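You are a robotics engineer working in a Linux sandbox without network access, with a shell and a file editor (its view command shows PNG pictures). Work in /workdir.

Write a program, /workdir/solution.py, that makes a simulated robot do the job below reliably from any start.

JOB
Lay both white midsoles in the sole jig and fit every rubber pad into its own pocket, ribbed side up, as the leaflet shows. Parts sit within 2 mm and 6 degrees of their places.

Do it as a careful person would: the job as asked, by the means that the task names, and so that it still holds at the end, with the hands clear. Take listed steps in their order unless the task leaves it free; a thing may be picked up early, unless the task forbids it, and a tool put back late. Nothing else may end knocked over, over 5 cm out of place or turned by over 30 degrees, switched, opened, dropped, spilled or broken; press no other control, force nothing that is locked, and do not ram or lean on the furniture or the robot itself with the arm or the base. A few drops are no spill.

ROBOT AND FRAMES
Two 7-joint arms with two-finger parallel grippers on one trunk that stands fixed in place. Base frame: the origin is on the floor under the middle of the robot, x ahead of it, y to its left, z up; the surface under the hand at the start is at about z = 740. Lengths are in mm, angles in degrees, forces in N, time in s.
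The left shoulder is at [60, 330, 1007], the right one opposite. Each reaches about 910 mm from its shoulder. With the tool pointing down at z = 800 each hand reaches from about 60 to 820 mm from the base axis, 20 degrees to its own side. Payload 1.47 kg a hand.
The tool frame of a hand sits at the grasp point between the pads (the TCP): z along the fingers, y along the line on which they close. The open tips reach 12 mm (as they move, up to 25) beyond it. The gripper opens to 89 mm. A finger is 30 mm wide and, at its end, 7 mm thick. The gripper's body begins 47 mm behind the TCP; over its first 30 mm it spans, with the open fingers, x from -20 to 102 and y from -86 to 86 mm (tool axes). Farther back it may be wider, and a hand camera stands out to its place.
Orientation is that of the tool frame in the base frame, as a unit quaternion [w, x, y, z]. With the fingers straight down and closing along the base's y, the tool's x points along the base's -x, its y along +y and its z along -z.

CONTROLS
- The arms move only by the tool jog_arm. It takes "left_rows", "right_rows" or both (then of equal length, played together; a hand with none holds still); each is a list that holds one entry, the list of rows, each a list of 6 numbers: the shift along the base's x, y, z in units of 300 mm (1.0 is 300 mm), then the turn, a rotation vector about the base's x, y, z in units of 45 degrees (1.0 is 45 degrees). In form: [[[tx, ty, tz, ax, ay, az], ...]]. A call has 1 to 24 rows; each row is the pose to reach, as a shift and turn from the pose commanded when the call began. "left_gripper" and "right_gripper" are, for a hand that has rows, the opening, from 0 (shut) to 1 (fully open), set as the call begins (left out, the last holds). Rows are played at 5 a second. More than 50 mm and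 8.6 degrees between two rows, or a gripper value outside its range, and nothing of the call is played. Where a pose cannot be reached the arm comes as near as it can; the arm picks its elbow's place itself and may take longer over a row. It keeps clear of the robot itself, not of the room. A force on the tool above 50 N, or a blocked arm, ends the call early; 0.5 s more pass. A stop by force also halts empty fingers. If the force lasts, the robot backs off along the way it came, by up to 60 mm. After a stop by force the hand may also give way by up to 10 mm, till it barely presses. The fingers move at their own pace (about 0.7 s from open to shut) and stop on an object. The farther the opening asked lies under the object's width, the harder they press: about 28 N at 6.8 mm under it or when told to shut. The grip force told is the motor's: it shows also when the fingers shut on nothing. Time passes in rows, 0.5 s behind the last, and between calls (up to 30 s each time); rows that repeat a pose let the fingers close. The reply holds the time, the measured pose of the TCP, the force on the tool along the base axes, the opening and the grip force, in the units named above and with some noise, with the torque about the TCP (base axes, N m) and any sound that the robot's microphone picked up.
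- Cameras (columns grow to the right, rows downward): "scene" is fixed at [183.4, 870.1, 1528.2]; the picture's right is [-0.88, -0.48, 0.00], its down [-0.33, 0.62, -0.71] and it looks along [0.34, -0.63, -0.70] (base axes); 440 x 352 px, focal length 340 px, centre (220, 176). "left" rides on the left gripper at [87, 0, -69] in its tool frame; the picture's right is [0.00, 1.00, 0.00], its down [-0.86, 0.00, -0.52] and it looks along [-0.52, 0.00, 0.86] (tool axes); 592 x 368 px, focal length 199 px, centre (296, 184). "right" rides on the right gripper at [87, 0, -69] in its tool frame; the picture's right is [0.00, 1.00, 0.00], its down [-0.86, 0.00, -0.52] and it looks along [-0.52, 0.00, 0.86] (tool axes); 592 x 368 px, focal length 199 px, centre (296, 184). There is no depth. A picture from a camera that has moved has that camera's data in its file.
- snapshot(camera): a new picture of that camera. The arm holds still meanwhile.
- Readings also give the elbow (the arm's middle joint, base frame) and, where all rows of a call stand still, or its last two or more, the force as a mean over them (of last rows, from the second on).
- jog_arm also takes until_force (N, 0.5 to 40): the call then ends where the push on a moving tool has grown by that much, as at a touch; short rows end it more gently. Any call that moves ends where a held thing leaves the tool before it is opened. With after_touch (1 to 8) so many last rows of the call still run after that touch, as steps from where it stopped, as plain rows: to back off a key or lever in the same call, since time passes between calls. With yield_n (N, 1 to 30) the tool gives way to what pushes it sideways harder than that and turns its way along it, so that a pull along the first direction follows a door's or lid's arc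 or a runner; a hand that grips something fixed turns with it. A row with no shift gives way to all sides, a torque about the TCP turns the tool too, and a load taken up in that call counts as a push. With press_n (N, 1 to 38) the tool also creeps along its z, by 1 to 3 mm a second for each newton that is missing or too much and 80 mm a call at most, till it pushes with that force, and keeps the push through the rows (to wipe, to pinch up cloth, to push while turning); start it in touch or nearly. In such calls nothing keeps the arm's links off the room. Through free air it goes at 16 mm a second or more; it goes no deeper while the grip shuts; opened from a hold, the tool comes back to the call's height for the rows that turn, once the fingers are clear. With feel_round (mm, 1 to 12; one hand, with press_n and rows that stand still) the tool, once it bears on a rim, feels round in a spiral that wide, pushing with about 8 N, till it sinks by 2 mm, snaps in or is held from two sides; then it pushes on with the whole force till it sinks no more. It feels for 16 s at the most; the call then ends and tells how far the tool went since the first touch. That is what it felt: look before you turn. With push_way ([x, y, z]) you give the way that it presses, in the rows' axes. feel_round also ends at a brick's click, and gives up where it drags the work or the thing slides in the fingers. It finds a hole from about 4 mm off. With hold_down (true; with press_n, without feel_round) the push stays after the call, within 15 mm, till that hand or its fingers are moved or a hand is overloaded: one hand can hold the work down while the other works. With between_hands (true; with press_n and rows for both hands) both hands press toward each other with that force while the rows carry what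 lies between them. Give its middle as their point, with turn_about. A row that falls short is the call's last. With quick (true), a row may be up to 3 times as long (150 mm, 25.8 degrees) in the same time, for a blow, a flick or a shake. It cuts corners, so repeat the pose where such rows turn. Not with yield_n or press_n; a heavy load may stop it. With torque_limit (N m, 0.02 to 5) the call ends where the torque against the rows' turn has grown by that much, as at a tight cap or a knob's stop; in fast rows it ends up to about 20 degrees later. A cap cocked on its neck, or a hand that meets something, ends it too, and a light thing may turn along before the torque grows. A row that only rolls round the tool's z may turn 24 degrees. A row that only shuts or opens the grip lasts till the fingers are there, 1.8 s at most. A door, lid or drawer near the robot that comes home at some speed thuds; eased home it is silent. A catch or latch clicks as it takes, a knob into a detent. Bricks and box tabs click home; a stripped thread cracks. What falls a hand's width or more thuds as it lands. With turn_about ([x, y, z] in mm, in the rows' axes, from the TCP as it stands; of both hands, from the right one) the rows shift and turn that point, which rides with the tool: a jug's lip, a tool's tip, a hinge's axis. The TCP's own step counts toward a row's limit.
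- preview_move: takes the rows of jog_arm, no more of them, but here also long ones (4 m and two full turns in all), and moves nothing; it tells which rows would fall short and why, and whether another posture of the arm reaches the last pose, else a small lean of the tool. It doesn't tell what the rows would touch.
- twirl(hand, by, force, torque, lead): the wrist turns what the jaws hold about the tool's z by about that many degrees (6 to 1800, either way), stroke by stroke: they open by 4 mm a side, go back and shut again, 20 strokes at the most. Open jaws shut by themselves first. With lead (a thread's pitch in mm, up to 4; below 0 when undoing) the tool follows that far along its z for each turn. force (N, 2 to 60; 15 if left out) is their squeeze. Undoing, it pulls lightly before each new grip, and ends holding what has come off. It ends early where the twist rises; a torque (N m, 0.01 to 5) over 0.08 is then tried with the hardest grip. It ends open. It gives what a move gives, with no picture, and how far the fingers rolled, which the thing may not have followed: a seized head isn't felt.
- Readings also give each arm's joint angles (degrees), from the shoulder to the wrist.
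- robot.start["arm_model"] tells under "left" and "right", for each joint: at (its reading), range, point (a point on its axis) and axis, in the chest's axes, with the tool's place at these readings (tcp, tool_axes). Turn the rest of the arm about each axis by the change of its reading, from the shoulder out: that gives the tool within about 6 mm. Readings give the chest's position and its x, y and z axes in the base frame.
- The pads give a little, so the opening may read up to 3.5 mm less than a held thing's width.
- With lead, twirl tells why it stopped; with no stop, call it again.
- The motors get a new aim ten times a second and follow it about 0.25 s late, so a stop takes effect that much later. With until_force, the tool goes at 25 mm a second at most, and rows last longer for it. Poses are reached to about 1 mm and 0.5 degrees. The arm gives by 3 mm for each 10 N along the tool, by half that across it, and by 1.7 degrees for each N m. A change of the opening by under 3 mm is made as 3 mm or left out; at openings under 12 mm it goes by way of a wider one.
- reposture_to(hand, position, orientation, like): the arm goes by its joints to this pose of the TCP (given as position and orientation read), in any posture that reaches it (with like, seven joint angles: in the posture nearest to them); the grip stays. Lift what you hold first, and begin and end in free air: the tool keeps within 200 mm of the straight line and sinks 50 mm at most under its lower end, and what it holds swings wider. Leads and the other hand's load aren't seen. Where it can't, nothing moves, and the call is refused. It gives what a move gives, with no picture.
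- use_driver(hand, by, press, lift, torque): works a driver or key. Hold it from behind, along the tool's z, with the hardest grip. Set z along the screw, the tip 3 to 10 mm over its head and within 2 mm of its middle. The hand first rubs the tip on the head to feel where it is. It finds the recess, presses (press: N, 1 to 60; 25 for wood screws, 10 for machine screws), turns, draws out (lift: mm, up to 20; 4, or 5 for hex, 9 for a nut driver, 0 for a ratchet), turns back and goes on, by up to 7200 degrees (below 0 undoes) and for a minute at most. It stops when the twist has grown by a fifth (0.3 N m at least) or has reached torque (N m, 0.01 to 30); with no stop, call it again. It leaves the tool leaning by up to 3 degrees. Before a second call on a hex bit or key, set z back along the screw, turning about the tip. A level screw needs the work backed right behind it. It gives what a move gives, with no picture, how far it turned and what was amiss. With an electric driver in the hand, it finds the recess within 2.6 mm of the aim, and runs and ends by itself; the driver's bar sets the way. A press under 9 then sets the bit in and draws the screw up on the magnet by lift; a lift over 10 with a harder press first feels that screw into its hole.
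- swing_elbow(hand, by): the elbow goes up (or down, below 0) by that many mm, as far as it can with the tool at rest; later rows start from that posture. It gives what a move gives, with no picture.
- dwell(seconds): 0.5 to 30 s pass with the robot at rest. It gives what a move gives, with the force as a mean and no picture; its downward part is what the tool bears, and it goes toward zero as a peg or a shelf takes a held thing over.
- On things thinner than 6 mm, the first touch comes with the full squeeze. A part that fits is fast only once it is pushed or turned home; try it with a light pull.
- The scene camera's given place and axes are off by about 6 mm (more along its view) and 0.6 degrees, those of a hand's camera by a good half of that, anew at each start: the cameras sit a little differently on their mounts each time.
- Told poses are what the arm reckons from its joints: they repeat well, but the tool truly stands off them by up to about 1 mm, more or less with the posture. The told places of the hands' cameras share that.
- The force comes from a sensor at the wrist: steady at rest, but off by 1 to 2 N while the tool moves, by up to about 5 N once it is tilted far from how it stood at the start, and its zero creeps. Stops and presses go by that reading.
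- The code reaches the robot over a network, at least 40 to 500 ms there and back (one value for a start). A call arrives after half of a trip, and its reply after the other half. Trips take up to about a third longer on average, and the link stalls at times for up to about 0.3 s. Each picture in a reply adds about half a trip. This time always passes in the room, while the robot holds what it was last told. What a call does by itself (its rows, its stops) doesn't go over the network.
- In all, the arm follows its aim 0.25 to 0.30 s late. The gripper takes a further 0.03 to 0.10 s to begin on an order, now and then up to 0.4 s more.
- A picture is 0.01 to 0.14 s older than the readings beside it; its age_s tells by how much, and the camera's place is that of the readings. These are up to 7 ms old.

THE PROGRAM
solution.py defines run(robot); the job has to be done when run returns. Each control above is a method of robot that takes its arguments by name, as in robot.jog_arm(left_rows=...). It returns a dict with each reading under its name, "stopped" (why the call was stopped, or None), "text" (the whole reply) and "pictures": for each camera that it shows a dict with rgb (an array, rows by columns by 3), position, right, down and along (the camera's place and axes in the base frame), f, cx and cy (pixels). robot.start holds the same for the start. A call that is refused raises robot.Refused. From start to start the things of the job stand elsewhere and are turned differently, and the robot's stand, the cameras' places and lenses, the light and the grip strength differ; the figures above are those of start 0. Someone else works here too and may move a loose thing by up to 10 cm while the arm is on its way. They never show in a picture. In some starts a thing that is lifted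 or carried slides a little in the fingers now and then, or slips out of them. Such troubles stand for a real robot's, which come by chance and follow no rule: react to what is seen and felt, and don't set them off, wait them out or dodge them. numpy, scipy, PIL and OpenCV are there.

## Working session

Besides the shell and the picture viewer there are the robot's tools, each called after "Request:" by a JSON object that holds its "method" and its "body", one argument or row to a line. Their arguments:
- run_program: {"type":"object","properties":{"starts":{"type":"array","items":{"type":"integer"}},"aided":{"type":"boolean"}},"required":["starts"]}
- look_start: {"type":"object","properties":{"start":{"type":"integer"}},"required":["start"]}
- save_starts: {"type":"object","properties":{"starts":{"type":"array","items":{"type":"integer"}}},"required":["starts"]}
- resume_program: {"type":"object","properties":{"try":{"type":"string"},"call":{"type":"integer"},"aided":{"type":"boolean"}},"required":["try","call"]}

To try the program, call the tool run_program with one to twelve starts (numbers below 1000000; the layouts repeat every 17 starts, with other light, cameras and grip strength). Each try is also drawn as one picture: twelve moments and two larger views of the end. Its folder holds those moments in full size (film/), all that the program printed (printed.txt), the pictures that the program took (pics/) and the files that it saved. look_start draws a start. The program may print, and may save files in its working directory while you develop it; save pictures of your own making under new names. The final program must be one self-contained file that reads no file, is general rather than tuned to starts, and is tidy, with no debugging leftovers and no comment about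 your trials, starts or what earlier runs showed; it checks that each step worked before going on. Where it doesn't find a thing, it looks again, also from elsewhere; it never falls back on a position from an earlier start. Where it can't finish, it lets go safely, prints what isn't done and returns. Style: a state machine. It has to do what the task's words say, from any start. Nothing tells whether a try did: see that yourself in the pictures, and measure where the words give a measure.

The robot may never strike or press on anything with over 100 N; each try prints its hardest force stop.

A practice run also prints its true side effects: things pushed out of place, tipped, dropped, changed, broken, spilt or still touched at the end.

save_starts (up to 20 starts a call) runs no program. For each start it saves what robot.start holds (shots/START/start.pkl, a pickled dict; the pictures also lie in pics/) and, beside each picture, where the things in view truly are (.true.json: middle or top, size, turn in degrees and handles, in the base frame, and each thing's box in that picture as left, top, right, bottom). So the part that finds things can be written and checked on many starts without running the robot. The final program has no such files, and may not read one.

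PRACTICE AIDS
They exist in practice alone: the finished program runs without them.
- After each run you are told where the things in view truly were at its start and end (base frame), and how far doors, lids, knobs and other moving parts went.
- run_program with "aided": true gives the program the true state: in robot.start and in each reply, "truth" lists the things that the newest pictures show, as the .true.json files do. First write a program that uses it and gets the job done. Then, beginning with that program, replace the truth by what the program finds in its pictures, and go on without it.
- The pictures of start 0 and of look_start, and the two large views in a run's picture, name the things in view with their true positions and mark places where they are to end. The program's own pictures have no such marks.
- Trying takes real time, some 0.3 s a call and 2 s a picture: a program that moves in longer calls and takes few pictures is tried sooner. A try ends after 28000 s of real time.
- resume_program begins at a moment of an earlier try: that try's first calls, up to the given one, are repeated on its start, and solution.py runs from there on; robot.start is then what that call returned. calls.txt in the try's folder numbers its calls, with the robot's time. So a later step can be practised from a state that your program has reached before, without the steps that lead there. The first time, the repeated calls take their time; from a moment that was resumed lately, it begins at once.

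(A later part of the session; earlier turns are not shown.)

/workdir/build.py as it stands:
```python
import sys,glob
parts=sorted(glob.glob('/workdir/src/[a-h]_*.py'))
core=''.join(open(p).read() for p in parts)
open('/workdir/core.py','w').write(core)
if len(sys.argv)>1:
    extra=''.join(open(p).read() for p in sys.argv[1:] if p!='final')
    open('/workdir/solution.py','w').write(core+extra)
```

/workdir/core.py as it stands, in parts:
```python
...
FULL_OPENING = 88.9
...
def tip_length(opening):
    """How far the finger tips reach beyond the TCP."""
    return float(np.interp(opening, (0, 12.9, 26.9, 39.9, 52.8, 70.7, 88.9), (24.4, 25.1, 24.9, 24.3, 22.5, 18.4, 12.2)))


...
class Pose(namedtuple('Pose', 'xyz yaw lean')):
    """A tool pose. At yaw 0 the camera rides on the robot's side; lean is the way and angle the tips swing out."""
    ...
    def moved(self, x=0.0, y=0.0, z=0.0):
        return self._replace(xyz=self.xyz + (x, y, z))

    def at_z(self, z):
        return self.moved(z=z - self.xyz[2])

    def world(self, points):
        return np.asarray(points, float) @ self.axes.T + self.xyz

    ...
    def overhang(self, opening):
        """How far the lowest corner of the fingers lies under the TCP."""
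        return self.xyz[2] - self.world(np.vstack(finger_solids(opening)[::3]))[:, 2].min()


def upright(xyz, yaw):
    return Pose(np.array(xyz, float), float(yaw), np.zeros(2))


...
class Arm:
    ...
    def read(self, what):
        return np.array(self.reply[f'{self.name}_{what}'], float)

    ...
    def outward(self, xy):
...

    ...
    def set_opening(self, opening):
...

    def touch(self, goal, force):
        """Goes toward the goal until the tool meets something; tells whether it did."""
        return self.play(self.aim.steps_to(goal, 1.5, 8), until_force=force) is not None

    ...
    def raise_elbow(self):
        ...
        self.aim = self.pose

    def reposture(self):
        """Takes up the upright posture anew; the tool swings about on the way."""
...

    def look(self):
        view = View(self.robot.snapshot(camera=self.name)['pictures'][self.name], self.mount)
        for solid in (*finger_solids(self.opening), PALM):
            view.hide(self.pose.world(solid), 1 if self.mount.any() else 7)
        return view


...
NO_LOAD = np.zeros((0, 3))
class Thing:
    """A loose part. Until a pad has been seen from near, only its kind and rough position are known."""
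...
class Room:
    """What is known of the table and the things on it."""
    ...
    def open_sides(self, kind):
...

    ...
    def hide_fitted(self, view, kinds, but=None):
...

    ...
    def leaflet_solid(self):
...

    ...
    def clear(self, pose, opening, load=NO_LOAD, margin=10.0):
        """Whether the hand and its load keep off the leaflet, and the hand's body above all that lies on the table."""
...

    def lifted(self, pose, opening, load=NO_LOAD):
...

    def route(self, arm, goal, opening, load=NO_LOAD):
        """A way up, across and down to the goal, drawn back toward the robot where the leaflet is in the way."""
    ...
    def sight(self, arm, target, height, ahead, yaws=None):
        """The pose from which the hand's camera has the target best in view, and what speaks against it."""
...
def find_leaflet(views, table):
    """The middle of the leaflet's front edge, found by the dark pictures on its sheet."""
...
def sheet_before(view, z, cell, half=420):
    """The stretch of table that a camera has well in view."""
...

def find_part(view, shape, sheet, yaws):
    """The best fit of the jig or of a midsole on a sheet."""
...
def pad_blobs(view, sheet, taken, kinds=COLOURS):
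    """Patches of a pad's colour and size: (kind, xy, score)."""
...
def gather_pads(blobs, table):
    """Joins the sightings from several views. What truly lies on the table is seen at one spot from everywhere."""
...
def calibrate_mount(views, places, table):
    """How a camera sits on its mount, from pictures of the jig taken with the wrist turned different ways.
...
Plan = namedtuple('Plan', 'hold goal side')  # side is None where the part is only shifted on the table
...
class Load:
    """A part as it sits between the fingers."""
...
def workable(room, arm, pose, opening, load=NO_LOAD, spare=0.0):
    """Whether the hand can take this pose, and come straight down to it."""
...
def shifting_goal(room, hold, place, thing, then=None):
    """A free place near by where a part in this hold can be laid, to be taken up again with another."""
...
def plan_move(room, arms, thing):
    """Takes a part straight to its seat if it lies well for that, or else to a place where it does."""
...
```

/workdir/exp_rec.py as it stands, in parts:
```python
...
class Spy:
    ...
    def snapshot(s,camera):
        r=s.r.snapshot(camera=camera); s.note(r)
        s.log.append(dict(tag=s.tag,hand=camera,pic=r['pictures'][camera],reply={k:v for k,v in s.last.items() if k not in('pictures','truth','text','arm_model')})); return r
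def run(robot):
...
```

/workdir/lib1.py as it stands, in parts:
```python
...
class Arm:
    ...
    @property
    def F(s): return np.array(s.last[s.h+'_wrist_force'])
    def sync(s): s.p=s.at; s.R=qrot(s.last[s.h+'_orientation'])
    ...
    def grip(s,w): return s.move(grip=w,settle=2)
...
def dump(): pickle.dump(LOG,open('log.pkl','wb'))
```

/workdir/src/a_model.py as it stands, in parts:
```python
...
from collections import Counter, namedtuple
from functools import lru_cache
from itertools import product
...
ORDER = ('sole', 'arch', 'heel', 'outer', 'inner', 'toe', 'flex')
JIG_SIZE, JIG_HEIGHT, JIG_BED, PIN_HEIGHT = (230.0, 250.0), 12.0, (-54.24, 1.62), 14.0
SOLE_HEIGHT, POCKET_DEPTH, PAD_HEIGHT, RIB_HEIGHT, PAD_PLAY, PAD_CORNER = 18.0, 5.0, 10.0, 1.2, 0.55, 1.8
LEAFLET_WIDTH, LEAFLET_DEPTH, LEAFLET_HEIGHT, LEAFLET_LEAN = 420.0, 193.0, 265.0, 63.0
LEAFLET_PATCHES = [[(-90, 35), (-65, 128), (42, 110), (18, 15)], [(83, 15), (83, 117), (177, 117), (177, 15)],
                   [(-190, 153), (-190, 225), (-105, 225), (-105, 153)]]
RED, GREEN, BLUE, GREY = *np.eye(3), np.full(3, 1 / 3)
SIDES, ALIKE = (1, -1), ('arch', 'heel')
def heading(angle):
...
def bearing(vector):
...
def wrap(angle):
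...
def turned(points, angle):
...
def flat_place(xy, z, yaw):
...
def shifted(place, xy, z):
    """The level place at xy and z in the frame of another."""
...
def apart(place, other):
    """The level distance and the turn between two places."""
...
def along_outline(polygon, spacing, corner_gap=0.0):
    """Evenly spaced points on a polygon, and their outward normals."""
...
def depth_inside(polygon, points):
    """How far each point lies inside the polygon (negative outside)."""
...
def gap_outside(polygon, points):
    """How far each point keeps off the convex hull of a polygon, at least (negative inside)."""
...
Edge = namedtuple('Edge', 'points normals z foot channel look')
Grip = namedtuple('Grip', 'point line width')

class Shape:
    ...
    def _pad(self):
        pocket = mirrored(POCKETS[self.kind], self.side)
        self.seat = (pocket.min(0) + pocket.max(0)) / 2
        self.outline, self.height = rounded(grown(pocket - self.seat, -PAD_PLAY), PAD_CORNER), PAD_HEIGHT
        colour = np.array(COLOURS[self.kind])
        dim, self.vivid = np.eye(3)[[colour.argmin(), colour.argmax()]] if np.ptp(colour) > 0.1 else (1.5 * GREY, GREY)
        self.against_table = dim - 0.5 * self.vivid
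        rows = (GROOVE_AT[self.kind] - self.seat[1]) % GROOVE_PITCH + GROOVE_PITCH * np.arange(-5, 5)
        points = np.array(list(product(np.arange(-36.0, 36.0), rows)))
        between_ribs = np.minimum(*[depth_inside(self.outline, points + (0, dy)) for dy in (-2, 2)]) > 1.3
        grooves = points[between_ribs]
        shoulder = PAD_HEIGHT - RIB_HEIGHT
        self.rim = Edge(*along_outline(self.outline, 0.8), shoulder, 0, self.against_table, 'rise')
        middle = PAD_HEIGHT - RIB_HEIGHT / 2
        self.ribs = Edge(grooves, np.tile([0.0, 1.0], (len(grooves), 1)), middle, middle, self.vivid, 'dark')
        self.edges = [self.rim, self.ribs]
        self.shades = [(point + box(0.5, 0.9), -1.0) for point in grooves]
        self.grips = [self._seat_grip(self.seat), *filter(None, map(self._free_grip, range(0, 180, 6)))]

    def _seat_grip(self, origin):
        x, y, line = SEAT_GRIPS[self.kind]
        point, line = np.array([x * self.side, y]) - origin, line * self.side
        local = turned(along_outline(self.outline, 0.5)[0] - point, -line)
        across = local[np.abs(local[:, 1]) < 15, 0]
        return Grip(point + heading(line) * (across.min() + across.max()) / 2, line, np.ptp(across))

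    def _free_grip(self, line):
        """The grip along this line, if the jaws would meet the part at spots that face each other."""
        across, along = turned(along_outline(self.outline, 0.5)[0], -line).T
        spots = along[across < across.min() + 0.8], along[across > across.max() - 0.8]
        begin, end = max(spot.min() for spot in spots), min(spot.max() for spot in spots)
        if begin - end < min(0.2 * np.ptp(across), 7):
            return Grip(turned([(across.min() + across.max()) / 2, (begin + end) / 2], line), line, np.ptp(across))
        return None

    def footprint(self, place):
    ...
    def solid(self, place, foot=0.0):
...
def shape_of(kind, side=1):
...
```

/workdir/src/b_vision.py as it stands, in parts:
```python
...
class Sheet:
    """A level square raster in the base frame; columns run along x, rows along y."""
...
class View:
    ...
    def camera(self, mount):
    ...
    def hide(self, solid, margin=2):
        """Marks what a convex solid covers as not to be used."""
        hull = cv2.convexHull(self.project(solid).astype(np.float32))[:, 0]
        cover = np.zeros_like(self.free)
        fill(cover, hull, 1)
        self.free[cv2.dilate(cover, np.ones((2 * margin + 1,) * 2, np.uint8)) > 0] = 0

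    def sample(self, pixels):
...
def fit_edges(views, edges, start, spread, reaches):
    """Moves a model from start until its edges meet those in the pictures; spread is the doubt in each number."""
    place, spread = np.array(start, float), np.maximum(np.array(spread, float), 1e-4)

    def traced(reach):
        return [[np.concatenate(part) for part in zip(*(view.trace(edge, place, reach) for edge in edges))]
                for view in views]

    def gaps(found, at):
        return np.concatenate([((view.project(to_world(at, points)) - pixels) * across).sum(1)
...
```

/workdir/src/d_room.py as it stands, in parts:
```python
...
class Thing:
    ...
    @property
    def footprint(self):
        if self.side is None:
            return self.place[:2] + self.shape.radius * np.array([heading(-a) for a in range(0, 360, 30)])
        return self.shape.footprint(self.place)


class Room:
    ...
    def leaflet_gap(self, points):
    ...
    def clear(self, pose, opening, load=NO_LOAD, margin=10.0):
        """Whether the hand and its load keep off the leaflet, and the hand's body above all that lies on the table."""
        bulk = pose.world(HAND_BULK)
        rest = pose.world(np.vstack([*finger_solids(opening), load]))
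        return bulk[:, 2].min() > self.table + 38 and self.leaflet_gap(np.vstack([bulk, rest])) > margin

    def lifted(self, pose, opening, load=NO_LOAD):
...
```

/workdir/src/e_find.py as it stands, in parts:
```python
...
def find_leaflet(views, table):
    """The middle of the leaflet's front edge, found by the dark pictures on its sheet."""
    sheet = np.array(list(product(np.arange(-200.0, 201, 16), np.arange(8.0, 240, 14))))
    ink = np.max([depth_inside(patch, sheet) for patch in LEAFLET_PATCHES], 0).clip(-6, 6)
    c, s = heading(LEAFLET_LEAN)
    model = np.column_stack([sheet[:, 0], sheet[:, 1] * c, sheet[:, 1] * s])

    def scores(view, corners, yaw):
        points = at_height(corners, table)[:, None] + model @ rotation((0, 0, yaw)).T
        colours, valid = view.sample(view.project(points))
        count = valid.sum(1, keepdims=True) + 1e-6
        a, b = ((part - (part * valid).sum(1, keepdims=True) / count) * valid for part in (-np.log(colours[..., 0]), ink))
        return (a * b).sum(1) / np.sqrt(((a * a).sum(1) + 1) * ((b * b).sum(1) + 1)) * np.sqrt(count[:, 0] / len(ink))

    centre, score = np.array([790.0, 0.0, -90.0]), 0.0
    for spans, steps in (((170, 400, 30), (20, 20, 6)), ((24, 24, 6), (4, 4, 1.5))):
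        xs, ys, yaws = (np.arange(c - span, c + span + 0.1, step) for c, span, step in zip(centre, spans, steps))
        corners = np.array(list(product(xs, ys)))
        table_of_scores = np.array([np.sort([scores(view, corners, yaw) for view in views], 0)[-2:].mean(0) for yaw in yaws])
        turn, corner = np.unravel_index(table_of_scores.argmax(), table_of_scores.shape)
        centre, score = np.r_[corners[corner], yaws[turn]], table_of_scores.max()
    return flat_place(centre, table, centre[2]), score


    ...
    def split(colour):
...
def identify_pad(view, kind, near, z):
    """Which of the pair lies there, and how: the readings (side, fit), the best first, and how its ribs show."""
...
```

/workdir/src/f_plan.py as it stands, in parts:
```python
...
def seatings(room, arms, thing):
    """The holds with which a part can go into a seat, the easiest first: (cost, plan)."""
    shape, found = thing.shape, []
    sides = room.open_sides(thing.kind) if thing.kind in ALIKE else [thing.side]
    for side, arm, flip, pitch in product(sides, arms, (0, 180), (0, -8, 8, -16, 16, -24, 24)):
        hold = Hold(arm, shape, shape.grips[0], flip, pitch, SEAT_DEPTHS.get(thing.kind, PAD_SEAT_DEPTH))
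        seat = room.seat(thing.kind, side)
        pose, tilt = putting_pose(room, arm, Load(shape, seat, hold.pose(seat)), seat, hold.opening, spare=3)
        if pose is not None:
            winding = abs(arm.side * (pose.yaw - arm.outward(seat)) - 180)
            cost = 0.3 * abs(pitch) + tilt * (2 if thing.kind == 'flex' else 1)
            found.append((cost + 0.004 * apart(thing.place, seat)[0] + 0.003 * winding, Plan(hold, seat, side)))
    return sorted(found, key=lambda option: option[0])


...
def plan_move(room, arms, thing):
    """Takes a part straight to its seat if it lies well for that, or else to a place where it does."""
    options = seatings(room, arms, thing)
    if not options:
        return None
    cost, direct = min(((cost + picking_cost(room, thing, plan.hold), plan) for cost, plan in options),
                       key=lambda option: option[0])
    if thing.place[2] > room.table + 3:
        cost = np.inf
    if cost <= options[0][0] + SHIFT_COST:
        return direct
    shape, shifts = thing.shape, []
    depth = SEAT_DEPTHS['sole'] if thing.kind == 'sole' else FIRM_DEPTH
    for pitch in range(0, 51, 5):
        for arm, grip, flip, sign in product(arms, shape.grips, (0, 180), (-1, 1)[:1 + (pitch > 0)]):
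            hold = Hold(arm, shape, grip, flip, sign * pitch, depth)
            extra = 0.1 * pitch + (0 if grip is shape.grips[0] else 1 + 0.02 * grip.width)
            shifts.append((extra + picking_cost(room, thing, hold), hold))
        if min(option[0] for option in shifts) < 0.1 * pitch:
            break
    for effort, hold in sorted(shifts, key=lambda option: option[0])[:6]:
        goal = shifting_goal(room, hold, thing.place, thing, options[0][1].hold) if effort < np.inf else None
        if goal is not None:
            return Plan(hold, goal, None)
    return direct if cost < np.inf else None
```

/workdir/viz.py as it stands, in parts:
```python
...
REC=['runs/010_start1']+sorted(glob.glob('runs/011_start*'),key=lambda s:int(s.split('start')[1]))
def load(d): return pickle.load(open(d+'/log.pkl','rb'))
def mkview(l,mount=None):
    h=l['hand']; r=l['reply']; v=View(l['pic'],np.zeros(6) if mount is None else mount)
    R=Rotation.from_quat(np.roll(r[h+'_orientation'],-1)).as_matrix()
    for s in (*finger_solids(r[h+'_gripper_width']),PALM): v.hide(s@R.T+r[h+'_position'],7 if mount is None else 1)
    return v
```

View /workdir/m1.png

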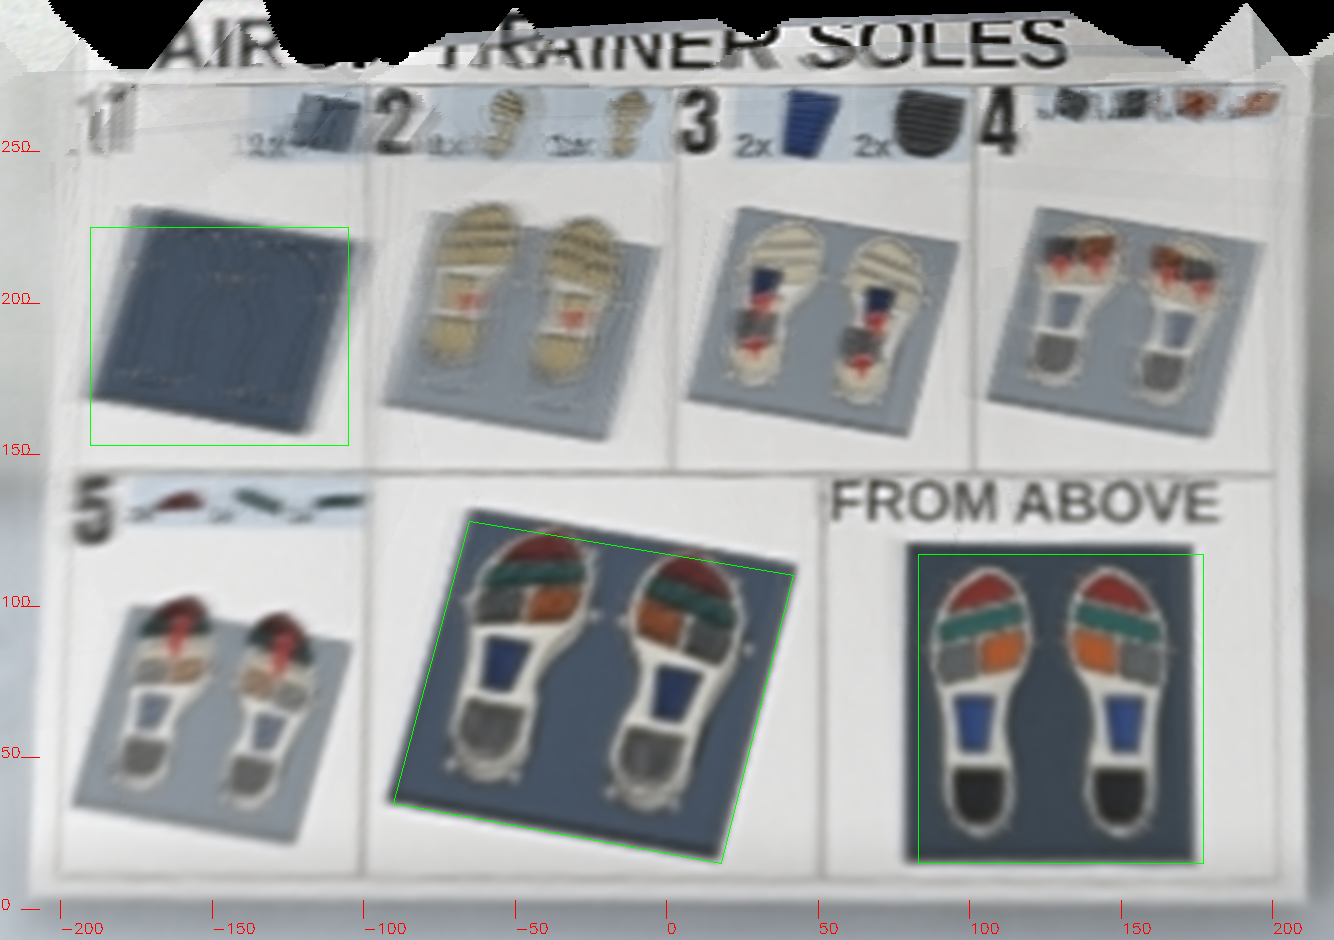

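```bash
cd /workdir && python - <<'EOF'
p='src/a_model.py'; s=open(p).read()
old=s[s.index("LEAFLET_PATCHES ="):s.index("RED, GREEN")]
s=s.replace(old,'''LEAFLET_PATCHES = [[(-92, 35), (-65, 131), (43, 113), (18, 15)], [(79, 15), (79, 120), (174, 120), (174, 15)],
                   [(-190, 168), (-175, 231), (-102, 220), (-119, 156)]]
''')
s=s.replace("Grip = namedtuple('Grip', 'point line width')","Grip = namedtuple('Grip', 'point line width skew')")
s=s.replace("/ 2, line, np.ptp(across))\n\n    def _free","/ 2, line, np.ptp(across), 0.0)\n\n    def _free")
old=s[s.index("    def _free_grip"):s.index("    def footprint(self")]
s=s.replace(old,'''    def _free_grip(self, line):
        """The grip along this line; skew is how far the spots that the jaws meet are from facing each other."""
        across, along = turned(along_outline(self.outline, 0.5)[0], -line).T
        spots = along[across < across.min() + 0.8], along[across > across.max() - 0.8]
        begin, end = max(spot.min() for spot in spots), min(spot.max() for spot in spots)
        point = turned([(across.min() + across.max()) / 2, (begin + end) / 2], line)
        return Grip(point, line, np.ptp(across), max(0.0, bearing((np.ptp(across), begin - end))))

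''')
s=s.replace("*filter(None, map(self._free_grip, range(0, 180, 6)))]","*(grip for grip in map(self._free_grip, range(0, 180, 6)) if grip.skew < 27)]")
open(p,'w').write(s)
p='src/e_find.py'; s=open(p).read()
s=s.replace("((24, 24, 6), (4, 4, 1.5))):","((24, 24, 6), (6, 6, 2)), ((6, 6, 2), (1.5, 1.5, 0.5))):")
s=s.replace("np.arange(-200.0, 201, 16), np.arange(8.0, 240, 14)","np.arange(-200.0, 201, 13), np.arange(8.0, 240, 11)")
s=s.replace("ink = np.max([depth_inside(patch, sheet) for patch in LEAFLET_PATCHES], 0).clip(-6, 6)","ink = np.max([depth_inside(patch, sheet) for patch in LEAFLET_PATCHES], 0).clip(-3, 3)")
open(p,'w').write(s)
p='src/f_plan.py'; s=open(p).read()
s=s.replace("1 + 0.02 * grip.width)","1 + 0.02 * grip.width + 0.15 * grip.skew)")
s=s.replace("cost = 0.3 * abs(pitch) + tilt * (2 if thing.kind == 'flex' else 1)","cost = (0.3 * abs(pitch) + tilt) * (2 if thing.kind == 'flex' else 1)")
s=s.replace("range(0, 51, 5)","range(0, 56, 5)")
open(p,'w').write(s)
p='src/d_room.py'; s=open(p).read()
s=s.replace('''        return bulk[:, 2].min() > self.table + 38 and self.leaflet_gap(np.vstack([bulk, rest])) > margin
''','''        over_jig = self.jig is None or np.linalg.norm(bulk[:, :2] - self.jig[:2], axis=1) < 200
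        return ((bulk[:, 2] > self.table + np.where(over_jig, 42, 28)).all()
                and self.leaflet_gap(np.vstack([bulk, rest])) > margin)
''')
open(p,'w').write(s)
EOF
python build.py; python t12.py; python t10.py 0 | cut -c1-260 | sed -n '10,14p'; python t10.py 1 q; python - <<'EOF'
import sys; sys.path.insert(0,'/workdir')
from viz import *
M=pickle.load(open('mounts.pkl','rb'))
for d in REC[:6]:
    print([(l['tag'][0].split()[0],identify_pad(mkview(l,M[d,l['hand']]),l['tag'][0].split()[0],np.array(l['tag'][1][:2]),740.)[0][0][0]) for l in load(d)['log'] if not isinstance(l['tag'],str) and l['tag'][0].split()[0] in('toe','flex','outer','inner')])
EOF
```

```text
runs/010_start1 [ 1.5 -1.   0.5] 0.68 3.5
runs/011_start0 [2.5 0.7 0. ] 0.68 2.6
runs/011_start2 [ 0.5 -1.3  0.5] 0.69 2.5
runs/011_start3 [1.8 0.2 0.5] 0.7 2.6
runs/011_start4 [ 1.1 -0.4  1. ] 0.69 3.0
runs/011_start5 [0.5 0.2 0. ] 0.68 3.3
runs/011_start6 [ 0.4  0.4 -0.5] 0.72 4.0
runs/011_start8 [ 2.9  0.1 -1. ] 0.68 4.1
runs/011_start9 [-1.6 -1.6 -0.5] 0.7 3.6
runs/011_start11 [ 1.  -1.5 -0.5] 0.7 3.0
runs/011_start13 [ 0.3 -0.7  1. ] 0.69 3.2
runs/011_start14 [0.4 0.6 0. ] 0.71 4.0
runs/011_start16 [-1.2 -3.3  0. ] 0.72 4.0
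9 [590. -40. -90.] 14 3 heel[ 920. -377.]r p-45 t0 l168->[ 740. -380.]; outer[449. 308.]l p0 t1.5 l-103; outer[ 801. -308.]r p-10 t0 l103->[ 480. -220.]
10 [590.  60. -90.] 14 5 arch[798. 444.]l p15 t0 l90->[420. 240.]; outer[ 802. -205.]r p15 t0 l174->[ 580. -120.]; toe->[ 400. -280.]; flex[778. 335.]l p-10 t0 l103->[740. 340.]
11 [590. -40. -90.] 14 5 inner[ 901. -300.]r p-50 t0 l6->[ 740. -300.]; inner[803. 237.]l p10 t0 l162->[740. 180.]; toe->[440. 260.]; flex->[560. 140.]
12 [590.  10. -90.] 14 4 outer[ 864. -382.]r p-25 t0 l103->[ 540. -170.]; toe->[460. 230.]; flex->[ 500. -210.]
13 [640.  10. -90.] 14 6 heel[ 847. -368.]r p-20 t0 l90->[ 540. -170.]; inner[ 903. -229.]r p-45 t0 l60->[ 540. -170.]; inner[891. 371.]l p-35 t0 l132->[520. 190.]; toe->[440. 290.]; toe[440. 290.]r p-8 t0 l-103; toe->[ 480. -250.]; toe[ 480. -250.]l p-8 t0 l1
0 [590. 160. -90.] 14 6 
1 [590.  10. -90.] 14 4 
2 [590. 110. -90.] 14 2 
3 [590. 160. -90.] 14 4 
4 [590. -40. -90.] 14 4 
5 [590. -40. -90.] 14 4 
6 [ 627.  130. -174.] 14 3 
7 [590.  10. -90.] 14 4 
8 [640.  60. -90.] 14 5 
9 [590. -40. -90.] 14 5 
10 [590.  60. -90.] 14 4 
11 [590. -40. -90.] 14 3 
12 [590.  10. -90.] 14 2 
13 [640.  10. -90.] 14 3 
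14 [590.  60. -90.] 14 3 
15 [590.  60. -90.] 14 2 
16 [590.  60. -90.] 14 2 
[('toe', 1), ('inner', -1), ('outer', 1), ('flex', -1), ('inner', 1), ('flex', 1), ('outer', -1), ('toe', -1)]
[('flex', -1), ('outer', 1), ('toe', 1), ('inner', -1), ('toe', -1), ('flex', 1), ('outer', -1), ('inner', 1)]
[('flex', -1), ('inner', 1), ('toe', 1), ('outer', 1), ('inner', -1), ('flex', 1), ('outer', -1), ('toe', -1)]
[('outer', 1), ('inner', -1), ('toe', 1), ('flex', -1), ('outer', -1), ('toe', -1), ('flex', 1), ('inner', 1)]
[('outer', 1), ('flex', -1), ('toe', 1), ('inner', -1), ('outer', -1), ('toe', -1), ('inner', 1), ('flex', 1)]
[('flex', -1), ('toe', 1), ('inner', -1), ('outer', 1), ('inner', 1), ('toe', -1), ('flex', 1), ('outer', -1)]
```

```bash
cd /workdir && cat > src/g_job.py <<'EOF'


# ---------------------------------------------------------------- the job

SURVEY_SPOTS, SURVEY_HEIGHT = ((660, 100), (690, 420), (420, 420), (400, 100)), 295.0
PARKING_SPOT, PARKING_HEIGHT = (480.0, 470.0), 210.0
NUDGES = ((0, 0), (1.3, 0), (-1.3, 0), (0, 1.2), (0, -1.2))
PADS = ORDER[1:]
LIMITS = {'surveys': 8, 'calibrations': 5, 'inspections': 4, 'setbacks': 50, 'goes at one kind of part': 24}


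class Setback(Exception):
    """A step has not worked, but the job can go on."""


class GiveUp(Exception):
    """The job cannot be finished."""


class Job:
    """The state machine: each state is a method that returns the next one.

    survey > calibrate > take_stock > choose > locate > approach > grip > carry > aim > insert > check > choose ...
    A part that lies badly for its seat goes from carry to lay_down and is taken up anew. A setback leads to recover.
    When all parts are in, choose > inspect > finish.
    """

    def __init__(self, robot):
        self.robot, self.room = robot, Room()
        self.arms = [Arm(robot, name) for name in ('left', 'right')]
        self.arm, self.parked, self.uncalibrated = self.arms[0], set(), list(self.arms)
        self.survey_views, self.decoys, self.tries = [], [], Counter()
        self.thing = self.plan = self.load = None
        self.grip_width, self.survey_due = 0.0, True

    def run(self):
        state = self.start
        while state:
            try:
                state = state()
            except (Setback, self.robot.Refused) as trouble:
                print(f'{state.__name__}: {trouble}')
                state = self.recover
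            except GiveUp as trouble:
                print(f'Giving up: {trouble}')
                state = self.finish

    def count(self, what, of=None):
        self.tries[what, of] += 1
        if self.tries[what, of] > LIMITS[what]:
            raise GiveUp(f'too many {what}')
        return self.tries[what, of]

    # ------------------------------------------------------------ moving and looking

    @property
    def carried(self):
        return self.load.points if self.load else NO_LOAD

    def move(self, *goals, opening=None):
        why = self.arm.move(*goals, opening=opening)
        if why:
            raise Setback(f'the {self.arm.name} hand stopped on its way ({why})')

    def rise(self):
        self.move(self.room.lifted(self.arm.aim, self.arm.opening, self.carried))

    def travel(self, goal, opening=None):
        arm = self.arm
        self.parked.discard(arm)
        if arm.swivel > 70 and not arm.wound_up:
            arm.raise_elbow()
        way = self.room.route(arm, goal, max(arm.opening, opening or 0), self.carried)
        if way is None:
            raise Setback(f'no way for the {arm.name} hand')
        self.move(*way, opening=opening)

    def park(self):
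        arm = self.arm
        if arm not in self.parked:
            spot = np.r_[np.multiply(PARKING_SPOT, (1, arm.side)), self.room.table + PARKING_HEIGHT]
            turn = np.clip(arm.side * (arm.aim.yaw - arm.outward(spot)), 40, 320)
            self.travel(upright(spot, arm.outward(spot) + arm.side * turn))
            if arm.wound_up:
                arm.reposture()
            self.parked.add(arm)

    def use(self, arm):
        """Makes this the working arm; the other one gets out of its way."""
        for self.arm in sorted(self.arms, key=lambda other: other is arm):
            if self.arm is not arm or arm.wound_up:
                self.park()

    def look_at(self, target, height, ahead, arms=None, away_from=None):
        """A picture of the target by the hand that sees it best, if need be from another side than before."""
        options = []
        for arm in arms or self.arms:
            yaws = arm.outward(target) + arm.side * np.arange(30, 331, 30)
            pose, cost = self.room.sight(arm, target, height, ahead,
                                         [yaw for yaw in yaws if away_from is None or abs(wrap(yaw - away_from)) > 70])
            options.append((cost + (0 if arm is self.arm else 25), arm, pose))
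        _, arm, pose = min(options, key=lambda option: option[0])
        if pose is None:
            raise Setback('no hand can get a view')
        self.use(arm)
        self.travel(pose, FULL_OPENING)
        return arm.look()

    def feel_down(self, pose, beyond, force):
        """Lowers the hand onto something that it should meet at about this pose."""
        if not self.arm.touch(pose.moved(z=-beyond), force):
            raise Setback('nothing was felt where something should be')

    def feel_height(self, xy, z, force):
        """The height of a surface, felt with the shut fingers."""
        arm = self.arm
        poses = (Pose(np.r_[xy, z], arm.aim.yaw, lean * heading(arm.outward(xy))) for lean in range(0, 31, 3))
        poses = (pose.moved(*(pose.xyz - pose.world((0, 0, tip_length(0))))[:2], pose.overhang(0)) for pose in poses)
        pose = next((pose for pose in poses if workable(self.room, arm, pose, 0)), None)
        if pose is None:
            raise Setback('a surface to be felt is out of reach')
        self.travel(self.room.lifted(pose.moved(z=7), 0), 0)
        self.move(pose.moved(z=7))
        self.feel_down(pose, 8, force)
        height = arm.pose.xyz[2] - arm.pose.overhang(0)
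        self.rise()
        return height

    def refit_jig(self, view):
        """Measures the jig anew in a picture; tells whether it is still where it was."""
        jig = shape_of('jig')
        edges = [jig.rim, *(jig.lines[side] for side in self.room.open_sides('sole'))]
        fit = fit_edges([view], edges, self.room.jig, (2, 2, 0, 1, 0, 0), (4, 2.5, 1.5))
        if fit.quality > 0.6:
            self.room.jig = fit.place
        return fit.quality > 0.6

    def refit_sole(self, view, side):
        """Measures a midsole in the jig anew; tells whether it is still where it was."""
        sole = shape_of('sole', side)
        edges = [sole.rim, *(lip for kind, lip in sole.lips.items() if (kind, side) not in self.room.fitted)]
        fit = fit_edges([view], edges, self.room.soles[side], (2, 2, 0, 1, 0, 0), (3.5, 2, 1.5))
        if fit.quality > 0.6:
            self.room.soles[side] = fit.place
        return fit.quality > 0.6

    # ------------------------------------------------------------ getting to know the table

    def start(self):
        for self.arm in self.arms:
            self.move(self.arm.aim.at_z(max(self.arm.aim.xyz[2], self.room.table + SURVEY_HEIGHT)))
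        return self.survey

    def survey(self):
        """Pictures of the whole table from above, each time from somewhat other spots; finds leaflet and jig."""
        room, again = self.room, self.count('surveys') - 1
        aside = 35 * min(again, 1) * heading(135 * again)
        self.survey_views = []
        for arm in self.arms:
            self.use(arm)
            self.move(arm.aim.at_z(max(arm.aim.xyz[2], room.table + SURVEY_HEIGHT)))
            for spot in np.roll(SURVEY_SPOTS, 1, 0):
                xyz = np.r_[(spot + aside) * (1, arm.side), room.table + SURVEY_HEIGHT]
                self.travel(upright(xyz, arm.outward(xyz) + arm.side * 25), FULL_OPENING)
                self.survey_views.append((arm, arm.look()))
        self.place_leaflet()
        self.place_jig()
        self.survey_due = False
        return self.calibrate

    def place_leaflet(self):
        place, score = find_leaflet([view for _, view in self.survey_views if view.eye[0] > 480], self.room.table)
        if score > 0.4:
            self.room.leaflet = place

    def place_jig(self):
        room = self.room
        shape, yaws = shape_of('jig'), range(0, 360, 4)
        if room.soles:
            shape, yaws = shape_of('plate'), room.jig[3] + np.arange(-42, 43, 3)
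        for _, view in sorted(self.survey_views, key=lambda pair: abs(pair[1].eye[1])):
            fit = find_part(view, shape, sheet_before(view, room.table + JIG_HEIGHT, 2.5), yaws)
            if fit.quality > 0.7 and fit.count > 150:
                room.jig = flat_place(fit.place, room.table, fit.place[3])
                room.soles = {side: room.seat('sole', side) for side in room.soles}
                return
        raise Setback('the jig is not to be seen')

    def calibrate(self):
        """Finds how one hand's camera sits on its mount, with the empty jig as the gauge."""
        if not self.uncalibrated:
            return self.take_stock
        self.count('calibrations')
        room, arm, jig = self.room, self.uncalibrated[-1], shape_of('jig')
        self.use(arm)
        views, places = [], []
        for turn in (40, 130, 230, 320):
            middle = room.jig[:3] + (0, 0, JIG_HEIGHT)
            pose, _ = room.sight(arm, middle, 190, 60, [arm.outward(middle) + arm.side * turn])
            if pose is not None:
                self.travel(pose, FULL_OPENING)
                views.append(arm.look())
                places.append(fit_edges(views[-1:], jig.edges, room.jig, (9, 9, 6, 4, 0.7, 0.7), (12, 6, 3, 2, 1.5)))
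        self.survey_due = True
        if len(views) < 3 or min(fit.quality for fit in places) < 0.7:
            raise Setback('the jig is not where it was seen')
        places = [fit.place for fit in places]
        _, room.jig, gap = calibrate_mount(views, places, room.table)
        if gap > 0.45:
            raise Setback('the pictures of the jig do not agree')
        table = self.feel_height(shifted(room.jig, (0, -17), 0)[:2], room.table + JIG_HEIGHT + 5, 2) - JIG_HEIGHT
        if abs(table - room.table) > 8:
            raise Setback('the jig is not where it was seen')
        room.table = table if len(self.uncalibrated) == 2 else (table + room.table) / 2
        arm.mount, room.jig, _ = calibrate_mount(views, places, table)
        room.jig[2], self.survey_due = room.table, False
        self.uncalibrated.pop()
        return self.calibrate

    def take_stock(self):
        """Finds the loose midsoles and pads in the survey's pictures."""
        room, views = self.room, [view for _, view in self.survey_views]
        for arm, view in self.survey_views:
            view.eye, view.axes = view.camera(arm.mount)
        self.place_leaflet()
        for view in views:
            room.hide_fitted(view, PADS)
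            if room.leaflet is not None:
                view.hide(room.leaflet_solid(), 3)
        room.loose = []
        for side in room.open_sides('sole'):
            fits = (find_part(view, shape_of('sole', side), sheet_before(view, room.table + SOLE_HEIGHT, 2.5),
                              range(0, 360, 5)) for view in sorted(views, key=lambda view: abs(view.eye[1])))
            fit = next((fit for fit in fits if fit.quality > 0.78 and fit.count > 250), None)
            if fit:
                room.loose.append(Thing('sole', flat_place(fit.place, room.table, fit.place[3]), side=side))
        taken = [shape_of('jig').footprint(room.jig), *(thing.footprint for thing in room.loose)]
        pads = gather_pads([blob for view in views for blob in
                            pad_blobs(view, sheet_before(view, room.table + 6, 2.0), taken)], room.table)
        for pad in pads:
            xy = pad.place[None, :2]
            pad.score *= np.exp(-max(0.0, apart(pad.place, room.jig)[0] - 440) / 45) * (xy[0, 0] > 210)
            pad.score *= 0.3 ** sum(gap_outside(outline, xy)[0] < 12 for outline in taken)
            pad.score *= 0.3 ** sum(kind == pad.kind and apart(place, pad.place)[0] < 25 for kind, place in self.decoys)
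        for kind in PADS:
            best = sorted((pad for pad in pads if pad.kind == kind and pad.score > 0.03), key=lambda pad: -pad.score)
            room.loose += best[:len(room.open_sides(kind))]
        return self.choose

    # ------------------------------------------------------------ one part

    def choose(self):
        """Takes the next part in the leaflet's order."""
        if self.survey_due:
            return self.survey
        kind = next((kind for kind in ORDER if self.room.open_sides(kind)), None)
        if kind is None:
            return self.inspect
        things = [thing for thing in self.room.loose if thing.kind == kind]
        if not things:
            return self.survey
        self.count('goes at one kind of part', kind)
        if self.thing not in things:
            self.thing = things[0]
        return self.locate

    def locate(self):
        """Looks at the part from near by and plans its move."""
        thing = self.thing
        found = self.locate_sole() if thing.kind == 'sole' else self.locate_pad()
        if not found:
            self.decoys.append((thing.kind, thing.place))
            self.survey_due = True
            raise Setback(f'no {thing.kind} where one was expected')
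        self.plan = plan_move(self.room, self.arms, thing)
        if self.plan is None:
            self.survey_due = True
            raise Setback(f'no way to take the {thing.kind}')
        return self.approach

    def locate_sole(self):
        thing, top = self.thing, self.thing.place[:3] + (0, 0, SOLE_HEIGHT)
        fit = find_part(self.look_at(top, 170, 65), thing.shape, Sheet(top, 220, top[2], 2.0), range(0, 360, 5))
        if fit.quality > 0.78:
            thing.place = flat_place(fit.place, self.room.table, fit.place[3])
        return fit.quality > 0.78

    def locate_pad(self):
        """Tells which of the pair it is and which way it points, from more than one side if that is a close call."""
        thing, room = self.thing, self.room
        misfits, fits, yaw = Counter(), {}, None
        for _ in range(3):
            view = self.look_at(thing.place[:3] + (0, 0, PAD_HEIGHT), 120, 20, away_from=yaw)
            room.hide_fitted(view, PADS)
            readings, ribs = identify_pad(view, thing.kind, thing.place[:2], thing.place[2])
            if ribs < 0.015 or readings[0][1].quality < 0.6:
                break
            yaw = self.arm.aim.yaw
            for side, fit in readings:
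                key = next((key for key in fits if key[0] == side and abs(wrap(key[1] - fit.place[3])) < 90),
                           (side, fit.place[3]))
                misfits[key] += fit.misfit
                fits[key] = min(fit, fits.get(key, fit), key=lambda one: one.misfit)
            first, second = sorted(misfits.values())[:2]
            if second - first > 0.09:
                break
        sides = room.open_sides(thing.kind) if thing.kind not in ALIKE else SIDES
        key = min((key for key in fits if key[0] in sides), key=misfits.get, default=None)
        if key is None or fits[key].quality < 0.65:
            return False
        thing.side, thing.place = key[0], fits[key].place
        for other in room.loose:
            if other.side is None and apart(other.place, thing.place)[0] < 95:
                (side, fit), *_ = identify_pad(view, other.kind, other.place[:2], other.place[2])[0]
                if fit.quality > 0.8 and fit.count > 120:
                    other.side, other.place = side, fit.place
        return True

    def approach(self):
        """Brings the open fingers over the part and makes sure that it is still there."""
        thing, hold = self.thing, self.plan.hold
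        self.use(hold.arm)
        self.travel(self.room.lifted(hold.pose(thing.place).moved(z=20), hold.opening), hold.opening)
        view = self.arm.look()
        self.room.hide_fitted(view, PADS)
        if thing.kind == 'sole':
            fit = fit_edges([view], thing.shape.edges, thing.place, (3, 3, 0, 2, 0, 0), (4, 2.5, 1.5))
        else:
            fit = next(fit for side, fit in identify_pad(view, thing.kind, thing.place[:2], thing.place[2])[0]
                       if side == thing.side and apart(fit.place, thing.place)[1] <= 90)
        shift, turn = apart(fit.place, thing.place)
        if fit.quality < 0.55 or shift > 4 or turn > 6:
            raise Setback(f'the {thing.kind} is no longer where it was')
        thing.place = fit.place
        return self.grip

    def grip(self):
        """Feels for the table beside the part, shuts the fingers at the right height and sees how the part sits."""
        thing, hold, arm = self.thing, self.plan.hold, self.arm
        thing.failed_grips[hold.grip.line] += 1
        pose = hold.pose(thing.place)
        down = pose.at_z(thing.place[2] + pose.overhang(arm.opening))
        self.move(self.room.lifted(pose, arm.opening), down.moved(z=thing.shape.height + 4))
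        arm.touch(down.moved(z=-3), 2)
        ground = arm.pose.xyz[2] - arm.pose.overhang(arm.opening)
        if ground > thing.place[2] + thing.shape.height - 3.5:
            raise Setback(f'the fingers have no room beside the {thing.kind}')
        place = flat_place(thing.place, ground if abs(ground - thing.place[2]) < 2.5 else thing.place[2], thing.place[3])
        pose = hold.pose(place)
        self.move(pose.at_z(max(pose.xyz[2], ground + pose.overhang(hold.grip.width) + 0.5)))
        arm.set_opening(0)
        self.grip_width = arm.opening
        seating = self.plan.side is not None
        if abs(self.grip_width + 1.5 - hold.grip.width) > (2.5 if seating else 0.4 * hold.grip.width):
            self.let_go()
            raise Setback(f'the {thing.kind} is not between the fingers as it should be')
        across = heading(arm.pose.yaw + 90)
        place[:2] += across * (across @ (arm.pose.xyz - pose.xyz)[:2])
        if seating:
            fit = fit_edges([arm.look()], thing.shape.edges, place, (1.5, 1.5, 0, 2, 0, 0), (2.5, 1.5, 1))
            if fit.quality < 0.5:
                self.let_go()
                raise Setback(f'the {thing.kind} does not show between the fingers')
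            place = fit.place
        self.load = Load(thing.shape, place, arm.pose)
        thing.failed_grips.clear()
        return self.carry

    def let_go(self):
        self.arm.set_opening(max(self.arm.opening + 7, self.plan.hold.opening if self.load is None else 0))
        self.load = None
        self.rise()

    def check_grip(self):
        if abs(self.arm.opening - self.grip_width) > (2 if self.plan.side is not None else 0.5 * self.grip_width):
            raise Setback(f'the grip on the {self.thing.kind} has changed')

    def putting_pose(self, place):
        pose, _ = putting_pose(self.room, self.arm, self.load, place, self.arm.opening)
        if pose is None:
            raise Setback(f'the place for the {self.thing.kind} is out of reach')
        return pose

    def carry(self):
        self.rise()
        self.check_grip()
        goal = self.plan.goal if self.plan.side is None else self.room.seat(self.thing.kind, self.plan.side)
        self.travel(self.room.lifted(self.putting_pose(goal), self.arm.opening, self.carried))
        self.check_grip()
        return self.lay_down if self.plan.side is None else self.aim

    def lay_down(self):
        """Puts the part on the table."""
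        thing, arm, goal = self.thing, self.arm, self.plan.goal
        pose = self.putting_pose(goal)
        self.move(pose.moved(z=SOLE_HEIGHT + 4))
        arm.touch(pose.moved(z=-6), 3)
        place = self.load.place(arm.pose)
        if place[2] > self.room.table + 6.5:
            self.room.blocked_spots.append(goal[:2])
            raise Setback('something lies in the way')
        self.check_grip()
        thing.place = flat_place(place, self.room.table, place[3])
        self.let_go()
        return self.choose

    def aim(self):
        """Sees the part in the fingers and its seat below it in one picture."""
        thing, arm, room = self.thing, self.arm, self.room
        view, place = arm.look(), self.load.place(arm.pose)
        fit = fit_edges([view], thing.shape.edges, place, (2, 2, 0, 2, 0, 0), (2.5, 1.5, 1))
        shift, turn = apart(fit.place, place)
        if fit.quality < 0.4 or shift > 1.0 or turn > 2.5:
            raise Setback(f'the {thing.kind} has slid in the fingers')
        view.hide(thing.shape.solid(place))
        room.hide_fitted(view, ORDER if thing.kind == 'sole' else PADS)
        if not (self.refit_jig(view) if thing.kind == 'sole' else self.refit_sole(view, self.plan.side)):
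            self.survey_due = True
            raise Setback('the jig is no longer where it was')
        return self.insert

    def insert(self):
        """Lowers the part until it meets something; if that is too high up, tries again a little to the side."""
        thing, arm = self.thing, self.arm
        seat = self.room.seat(thing.kind, self.plan.side)
        pose = self.putting_pose(seat)
        corner = seat[2] - pose.world(self.carried)[:, 2].min()
        entry = corner + (PIN_HEIGHT if thing.kind == 'sole' else POCKET_DEPTH)
        under_fingers = {'sole': 0.0, 'flex': PAD_HEIGHT}.get(thing.kind, POCKET_DEPTH)
        home = max(corner, seat[2] + under_fingers - pose.xyz[2] + pose.overhang(arm.opening + 1.5))
        for nudge in NUDGES:
            at = pose.moved(*turned(nudge, pose.yaw))
            self.move(arm.aim.at_z(max(arm.aim.xyz[2], at.xyz[2] + entry + 3)), at.moved(z=entry + 3))
            self.feel_down(at, 4, 5)
            self.check_grip()
            if arm.pose.xyz[2] - pose.xyz[2] < home + min(2.2, (entry - home) / 2):
                thing.place = self.load.place(arm.pose)
                self.let_go()
                return self.check
        raise Setback(f'the {thing.kind} does not go into its seat')

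    def check(self):
        """Sees whether the part lies in its seat."""
        thing, room, side = self.thing, self.room, self.plan.side
        if thing.kind == 'sole':
            room.soles[side] = room.seat('sole', side)
        room.fitted.add((thing.kind, side))
        room.loose.remove(thing)
        if thing.kind == 'flex':
            self.press(thing.kind, side)
        self.move(self.arm.aim.moved(z=15), opening=70)
        self.verify(self.arm.look(), thing.kind, side)
        print(f'{thing.kind} {side:+d} is in')
        return self.choose

    def press(self, kind, side):
        """Presses on a pad; tells whether its top lies as low as it should."""
        seat = self.room.seat(kind, side)
        point = shifted(seat, shape_of(kind, side).grips[0].point, PAD_HEIGHT)
        return self.feel_height(point[:2], point[2], 8) < point[2] + 1.5

    def verify(self, view, kind, side):
        room, shape = self.room, shape_of(kind, side)
        bare = copy(view)
        room.hide_fitted(bare, PADS)
        seen = self.refit_sole(bare, side)
        if kind == 'sole':
            place = room.soles[side]
            room.hide_fitted(bare, ORDER)
            seen = seen and self.refit_jig(bare)
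        else:
            room.hide_fitted(view, PADS, but=(kind, side))
            fit = fit_edges([view], [shape.rim._replace(foot=POCKET_DEPTH), shape.ribs], room.seat(kind, side),
                            (2, 2, 0, 3, 0, 0), (2.5, 1.5, 1))
            place, seen = fit.place, seen and fit.quality > 0.5
        shift, turn = apart(place, room.seat(kind, side))
        print('   verify', kind, side, seen, round(shift, 2), round(turn, 1))

    # ------------------------------------------------------------ trouble, and the end

    def recover(self):
        """Gets the hand up, and whatever it holds back onto the table."""
        self.count('setbacks')
        arm, thing = self.arm, self.thing
        if self.load:
            arm.set_opening(0)
            place = self.load.place(arm.pose)
            if arm.opening < 6:
                thing.place, self.load = flat_place(place, self.room.table, place[3]), None
        self.rise()
        if not self.load:
            return self.choose
        self.grip_width = arm.opening
        goal = shifting_goal(self.room, self.plan.hold, place, thing)
        if goal is None:
            raise GiveUp(f'no free place for the {thing.kind}')
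        self.plan = Plan(self.plan.hold, goal, None)
        return self.carry

    def inspect(self):
        """Looks over both soles from above."""
        self.count('inspections')
        for side in SIDES:
            view = self.look_at(self.room.soles[side][:3] + (0, 0, SOLE_HEIGHT), 150, 55)
            for kind in ORDER:
                self.verify(copy(view), kind, side)
        return self.finish

    def finish(self):
        """Lets go of anything held, parks both hands and tells what is left undone."""
        for self.arm in (self.arm, *self.arms):
            try:
                if self.load:
                    self.arm.touch(self.arm.aim.at_z(self.room.table), 3)
                    self.let_go()
                self.park()
            except (Setback, self.robot.Refused) as trouble:
                print(f'finish: {trouble}')
        undone = [f'{kind} {side:+d}' for kind in ORDER for side in self.room.open_sides(kind)]
        print('Not done: ' + ', '.join(undone) if undone else 'All parts are in their places.')


def run(robot):
    Job(robot).run()
EOF
python - <<'EOF'
p='/workdir/src/a_model.py'; s=open(p).read()
s=s.replace("from functools","from copy import copy\nfrom functools"); open(p,'w').write(s)
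p='/workdir/src/b_vision.py'; s=open(p).read()
s=s.replace("        self.free[cv2.dilate(cover, np.ones((2 * margin + 1,) * 2, np.uint8)) > 0] = 0\n","        self.free = self.free & (cv2.dilate(cover, np.ones((2 * margin + 1,) * 2, np.uint8)) == 0)\n"); open(p,'w').write(s)
EOF
cat > dbg.py <<'EOF'


# ---- development harness
import pickle, sys, time, traceback
_LOG = []
_fit_edges = fit_edges
def _r(x, n=1): return np.round(x, n).tolist()
def fit_edges(views, edges, start, spread, reaches):
    f = _fit_edges(views, edges, start, spread, reaches)
    who = sys._getframe(1).f_code.co_name
    if who in ('refit_jig', 'refit_sole', 'grip', 'aim', 'verify', 'approach', 'held_place', 'seated_place'):
        print('     fit', who, 'q', round(f.quality, 2), 'n', f.count, 'mis', round(f.misfit, 2), 'd', _r(f.place - np.array(start)))
        _LOG.append(dict(kind='fit', who=who, state=_J[0].state, part=_J[0].thing and _J[0].thing.kind, fit=tuple(f), start=np.array(start), shot=_J[0].shots - 1))
    return f
_J = [None]
class Spy:
    def __init__(s, robot): s.r = robot; s.start = robot.start; s.last = robot.start; s.Refused = robot.Refused; s.n = 0
    def __getattr__(s, name):
        def call(**k):
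            r = getattr(s.r, name)(**k); s.n += 1; j = _J[0]
            if name == 'snapshot':
                j.shots += 1; a = j.arm
                _LOG.append(dict(kind='shot', state=j.state, hand=k['camera'], pic=r['pictures'][k['camera']], mount=a.mount, call=s.n, truth=r.get('truth'),
                                 reply={q: v for q, v in a.reply.items() if q not in ('pictures', 'truth', 'text', 'arm_model')},
                                 thing=j.thing and (j.thing.kind, j.thing.side, j.thing.place.copy()), load=j.load and j.load.place(a.pose),
                                 jig=j.room.jig, soles=dict(j.room.soles), fitted=set(j.room.fitted), side=j.plan and j.plan.side, table=j.room.table))
            else:
                s.last = r
                if r['stopped'] and 'until_force' not in k: print('     STOP', name, r['stopped'])
                if 'until_force' in k:
                    h = j.arm.name; print('     touch', _r(r[h + '_position'], 2), 'f', _r(r[h + '_wrist_force']), 'w', r[h + '_gripper_width'], '' if r['stopped'] else 'NONE')
                if name != 'jog_arm': print('     ', name)
            return r
        return call
def _wrap_state(name):
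    f = getattr(Job, name)
    def g(self):
        self.state = name
        extra = ''
        if name == 'approach':
            h = self.plan.hold; extra = f'{self.thing.kind} {self.thing.side} at {_r(self.thing.place[:4])} {h.arm.name} line {h.grip.line} flip {h.flip} pitch {h.pitch} -> {self.plan.side} {_r(self.plan.goal[:4])}'
        if name == 'insert':
            seat = self.room.seat(self.thing.kind, self.plan.side); p, t = putting_pose(self.room, self.arm, self.load, seat, self.arm.opening)
            extra = f'want {p and _r(p.xyz, 2)} tilt {t} w {self.arm.opening}'
        if name == 'choose' and self.tries.get('said') != self.tries['surveys', None]:
            self.tries['said'] = self.tries['surveys', None]
            extra = f'table {self.room.table:.2f} jig {self.room.jig is not None and _r(self.room.jig[:4])} leaflet {self.room.leaflet is not None and _r(self.room.leaflet[:4])} ' + str([(t.kind, round(float(t.score), 1), _r(t.place[:2], 0)) for t in self.room.loose])
        print(f'[{self.robot.n} t={self.robot.last["t"]:.0f}] {name} {extra}')
        return f(self)
    g.__name__ = name
    setattr(Job, name, g)
for _n in 'start survey calibrate take_stock choose locate search approach grip carry lay_down aim insert check recover inspect finish turn_over'.split():
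    if hasattr(Job, _n): _wrap_state(_n)
def run(robot):
    j = Job(Spy(robot)); j.shots = 0; _J[0] = j
    try: j.run()
    except Exception: traceback.print_exc(file=sys.stdout)
    pickle.dump(_LOG, open('log.pkl', 'wb'))
EOF
python build.py dbg.py && python -c "import solution"
```

```text
(no output)
```

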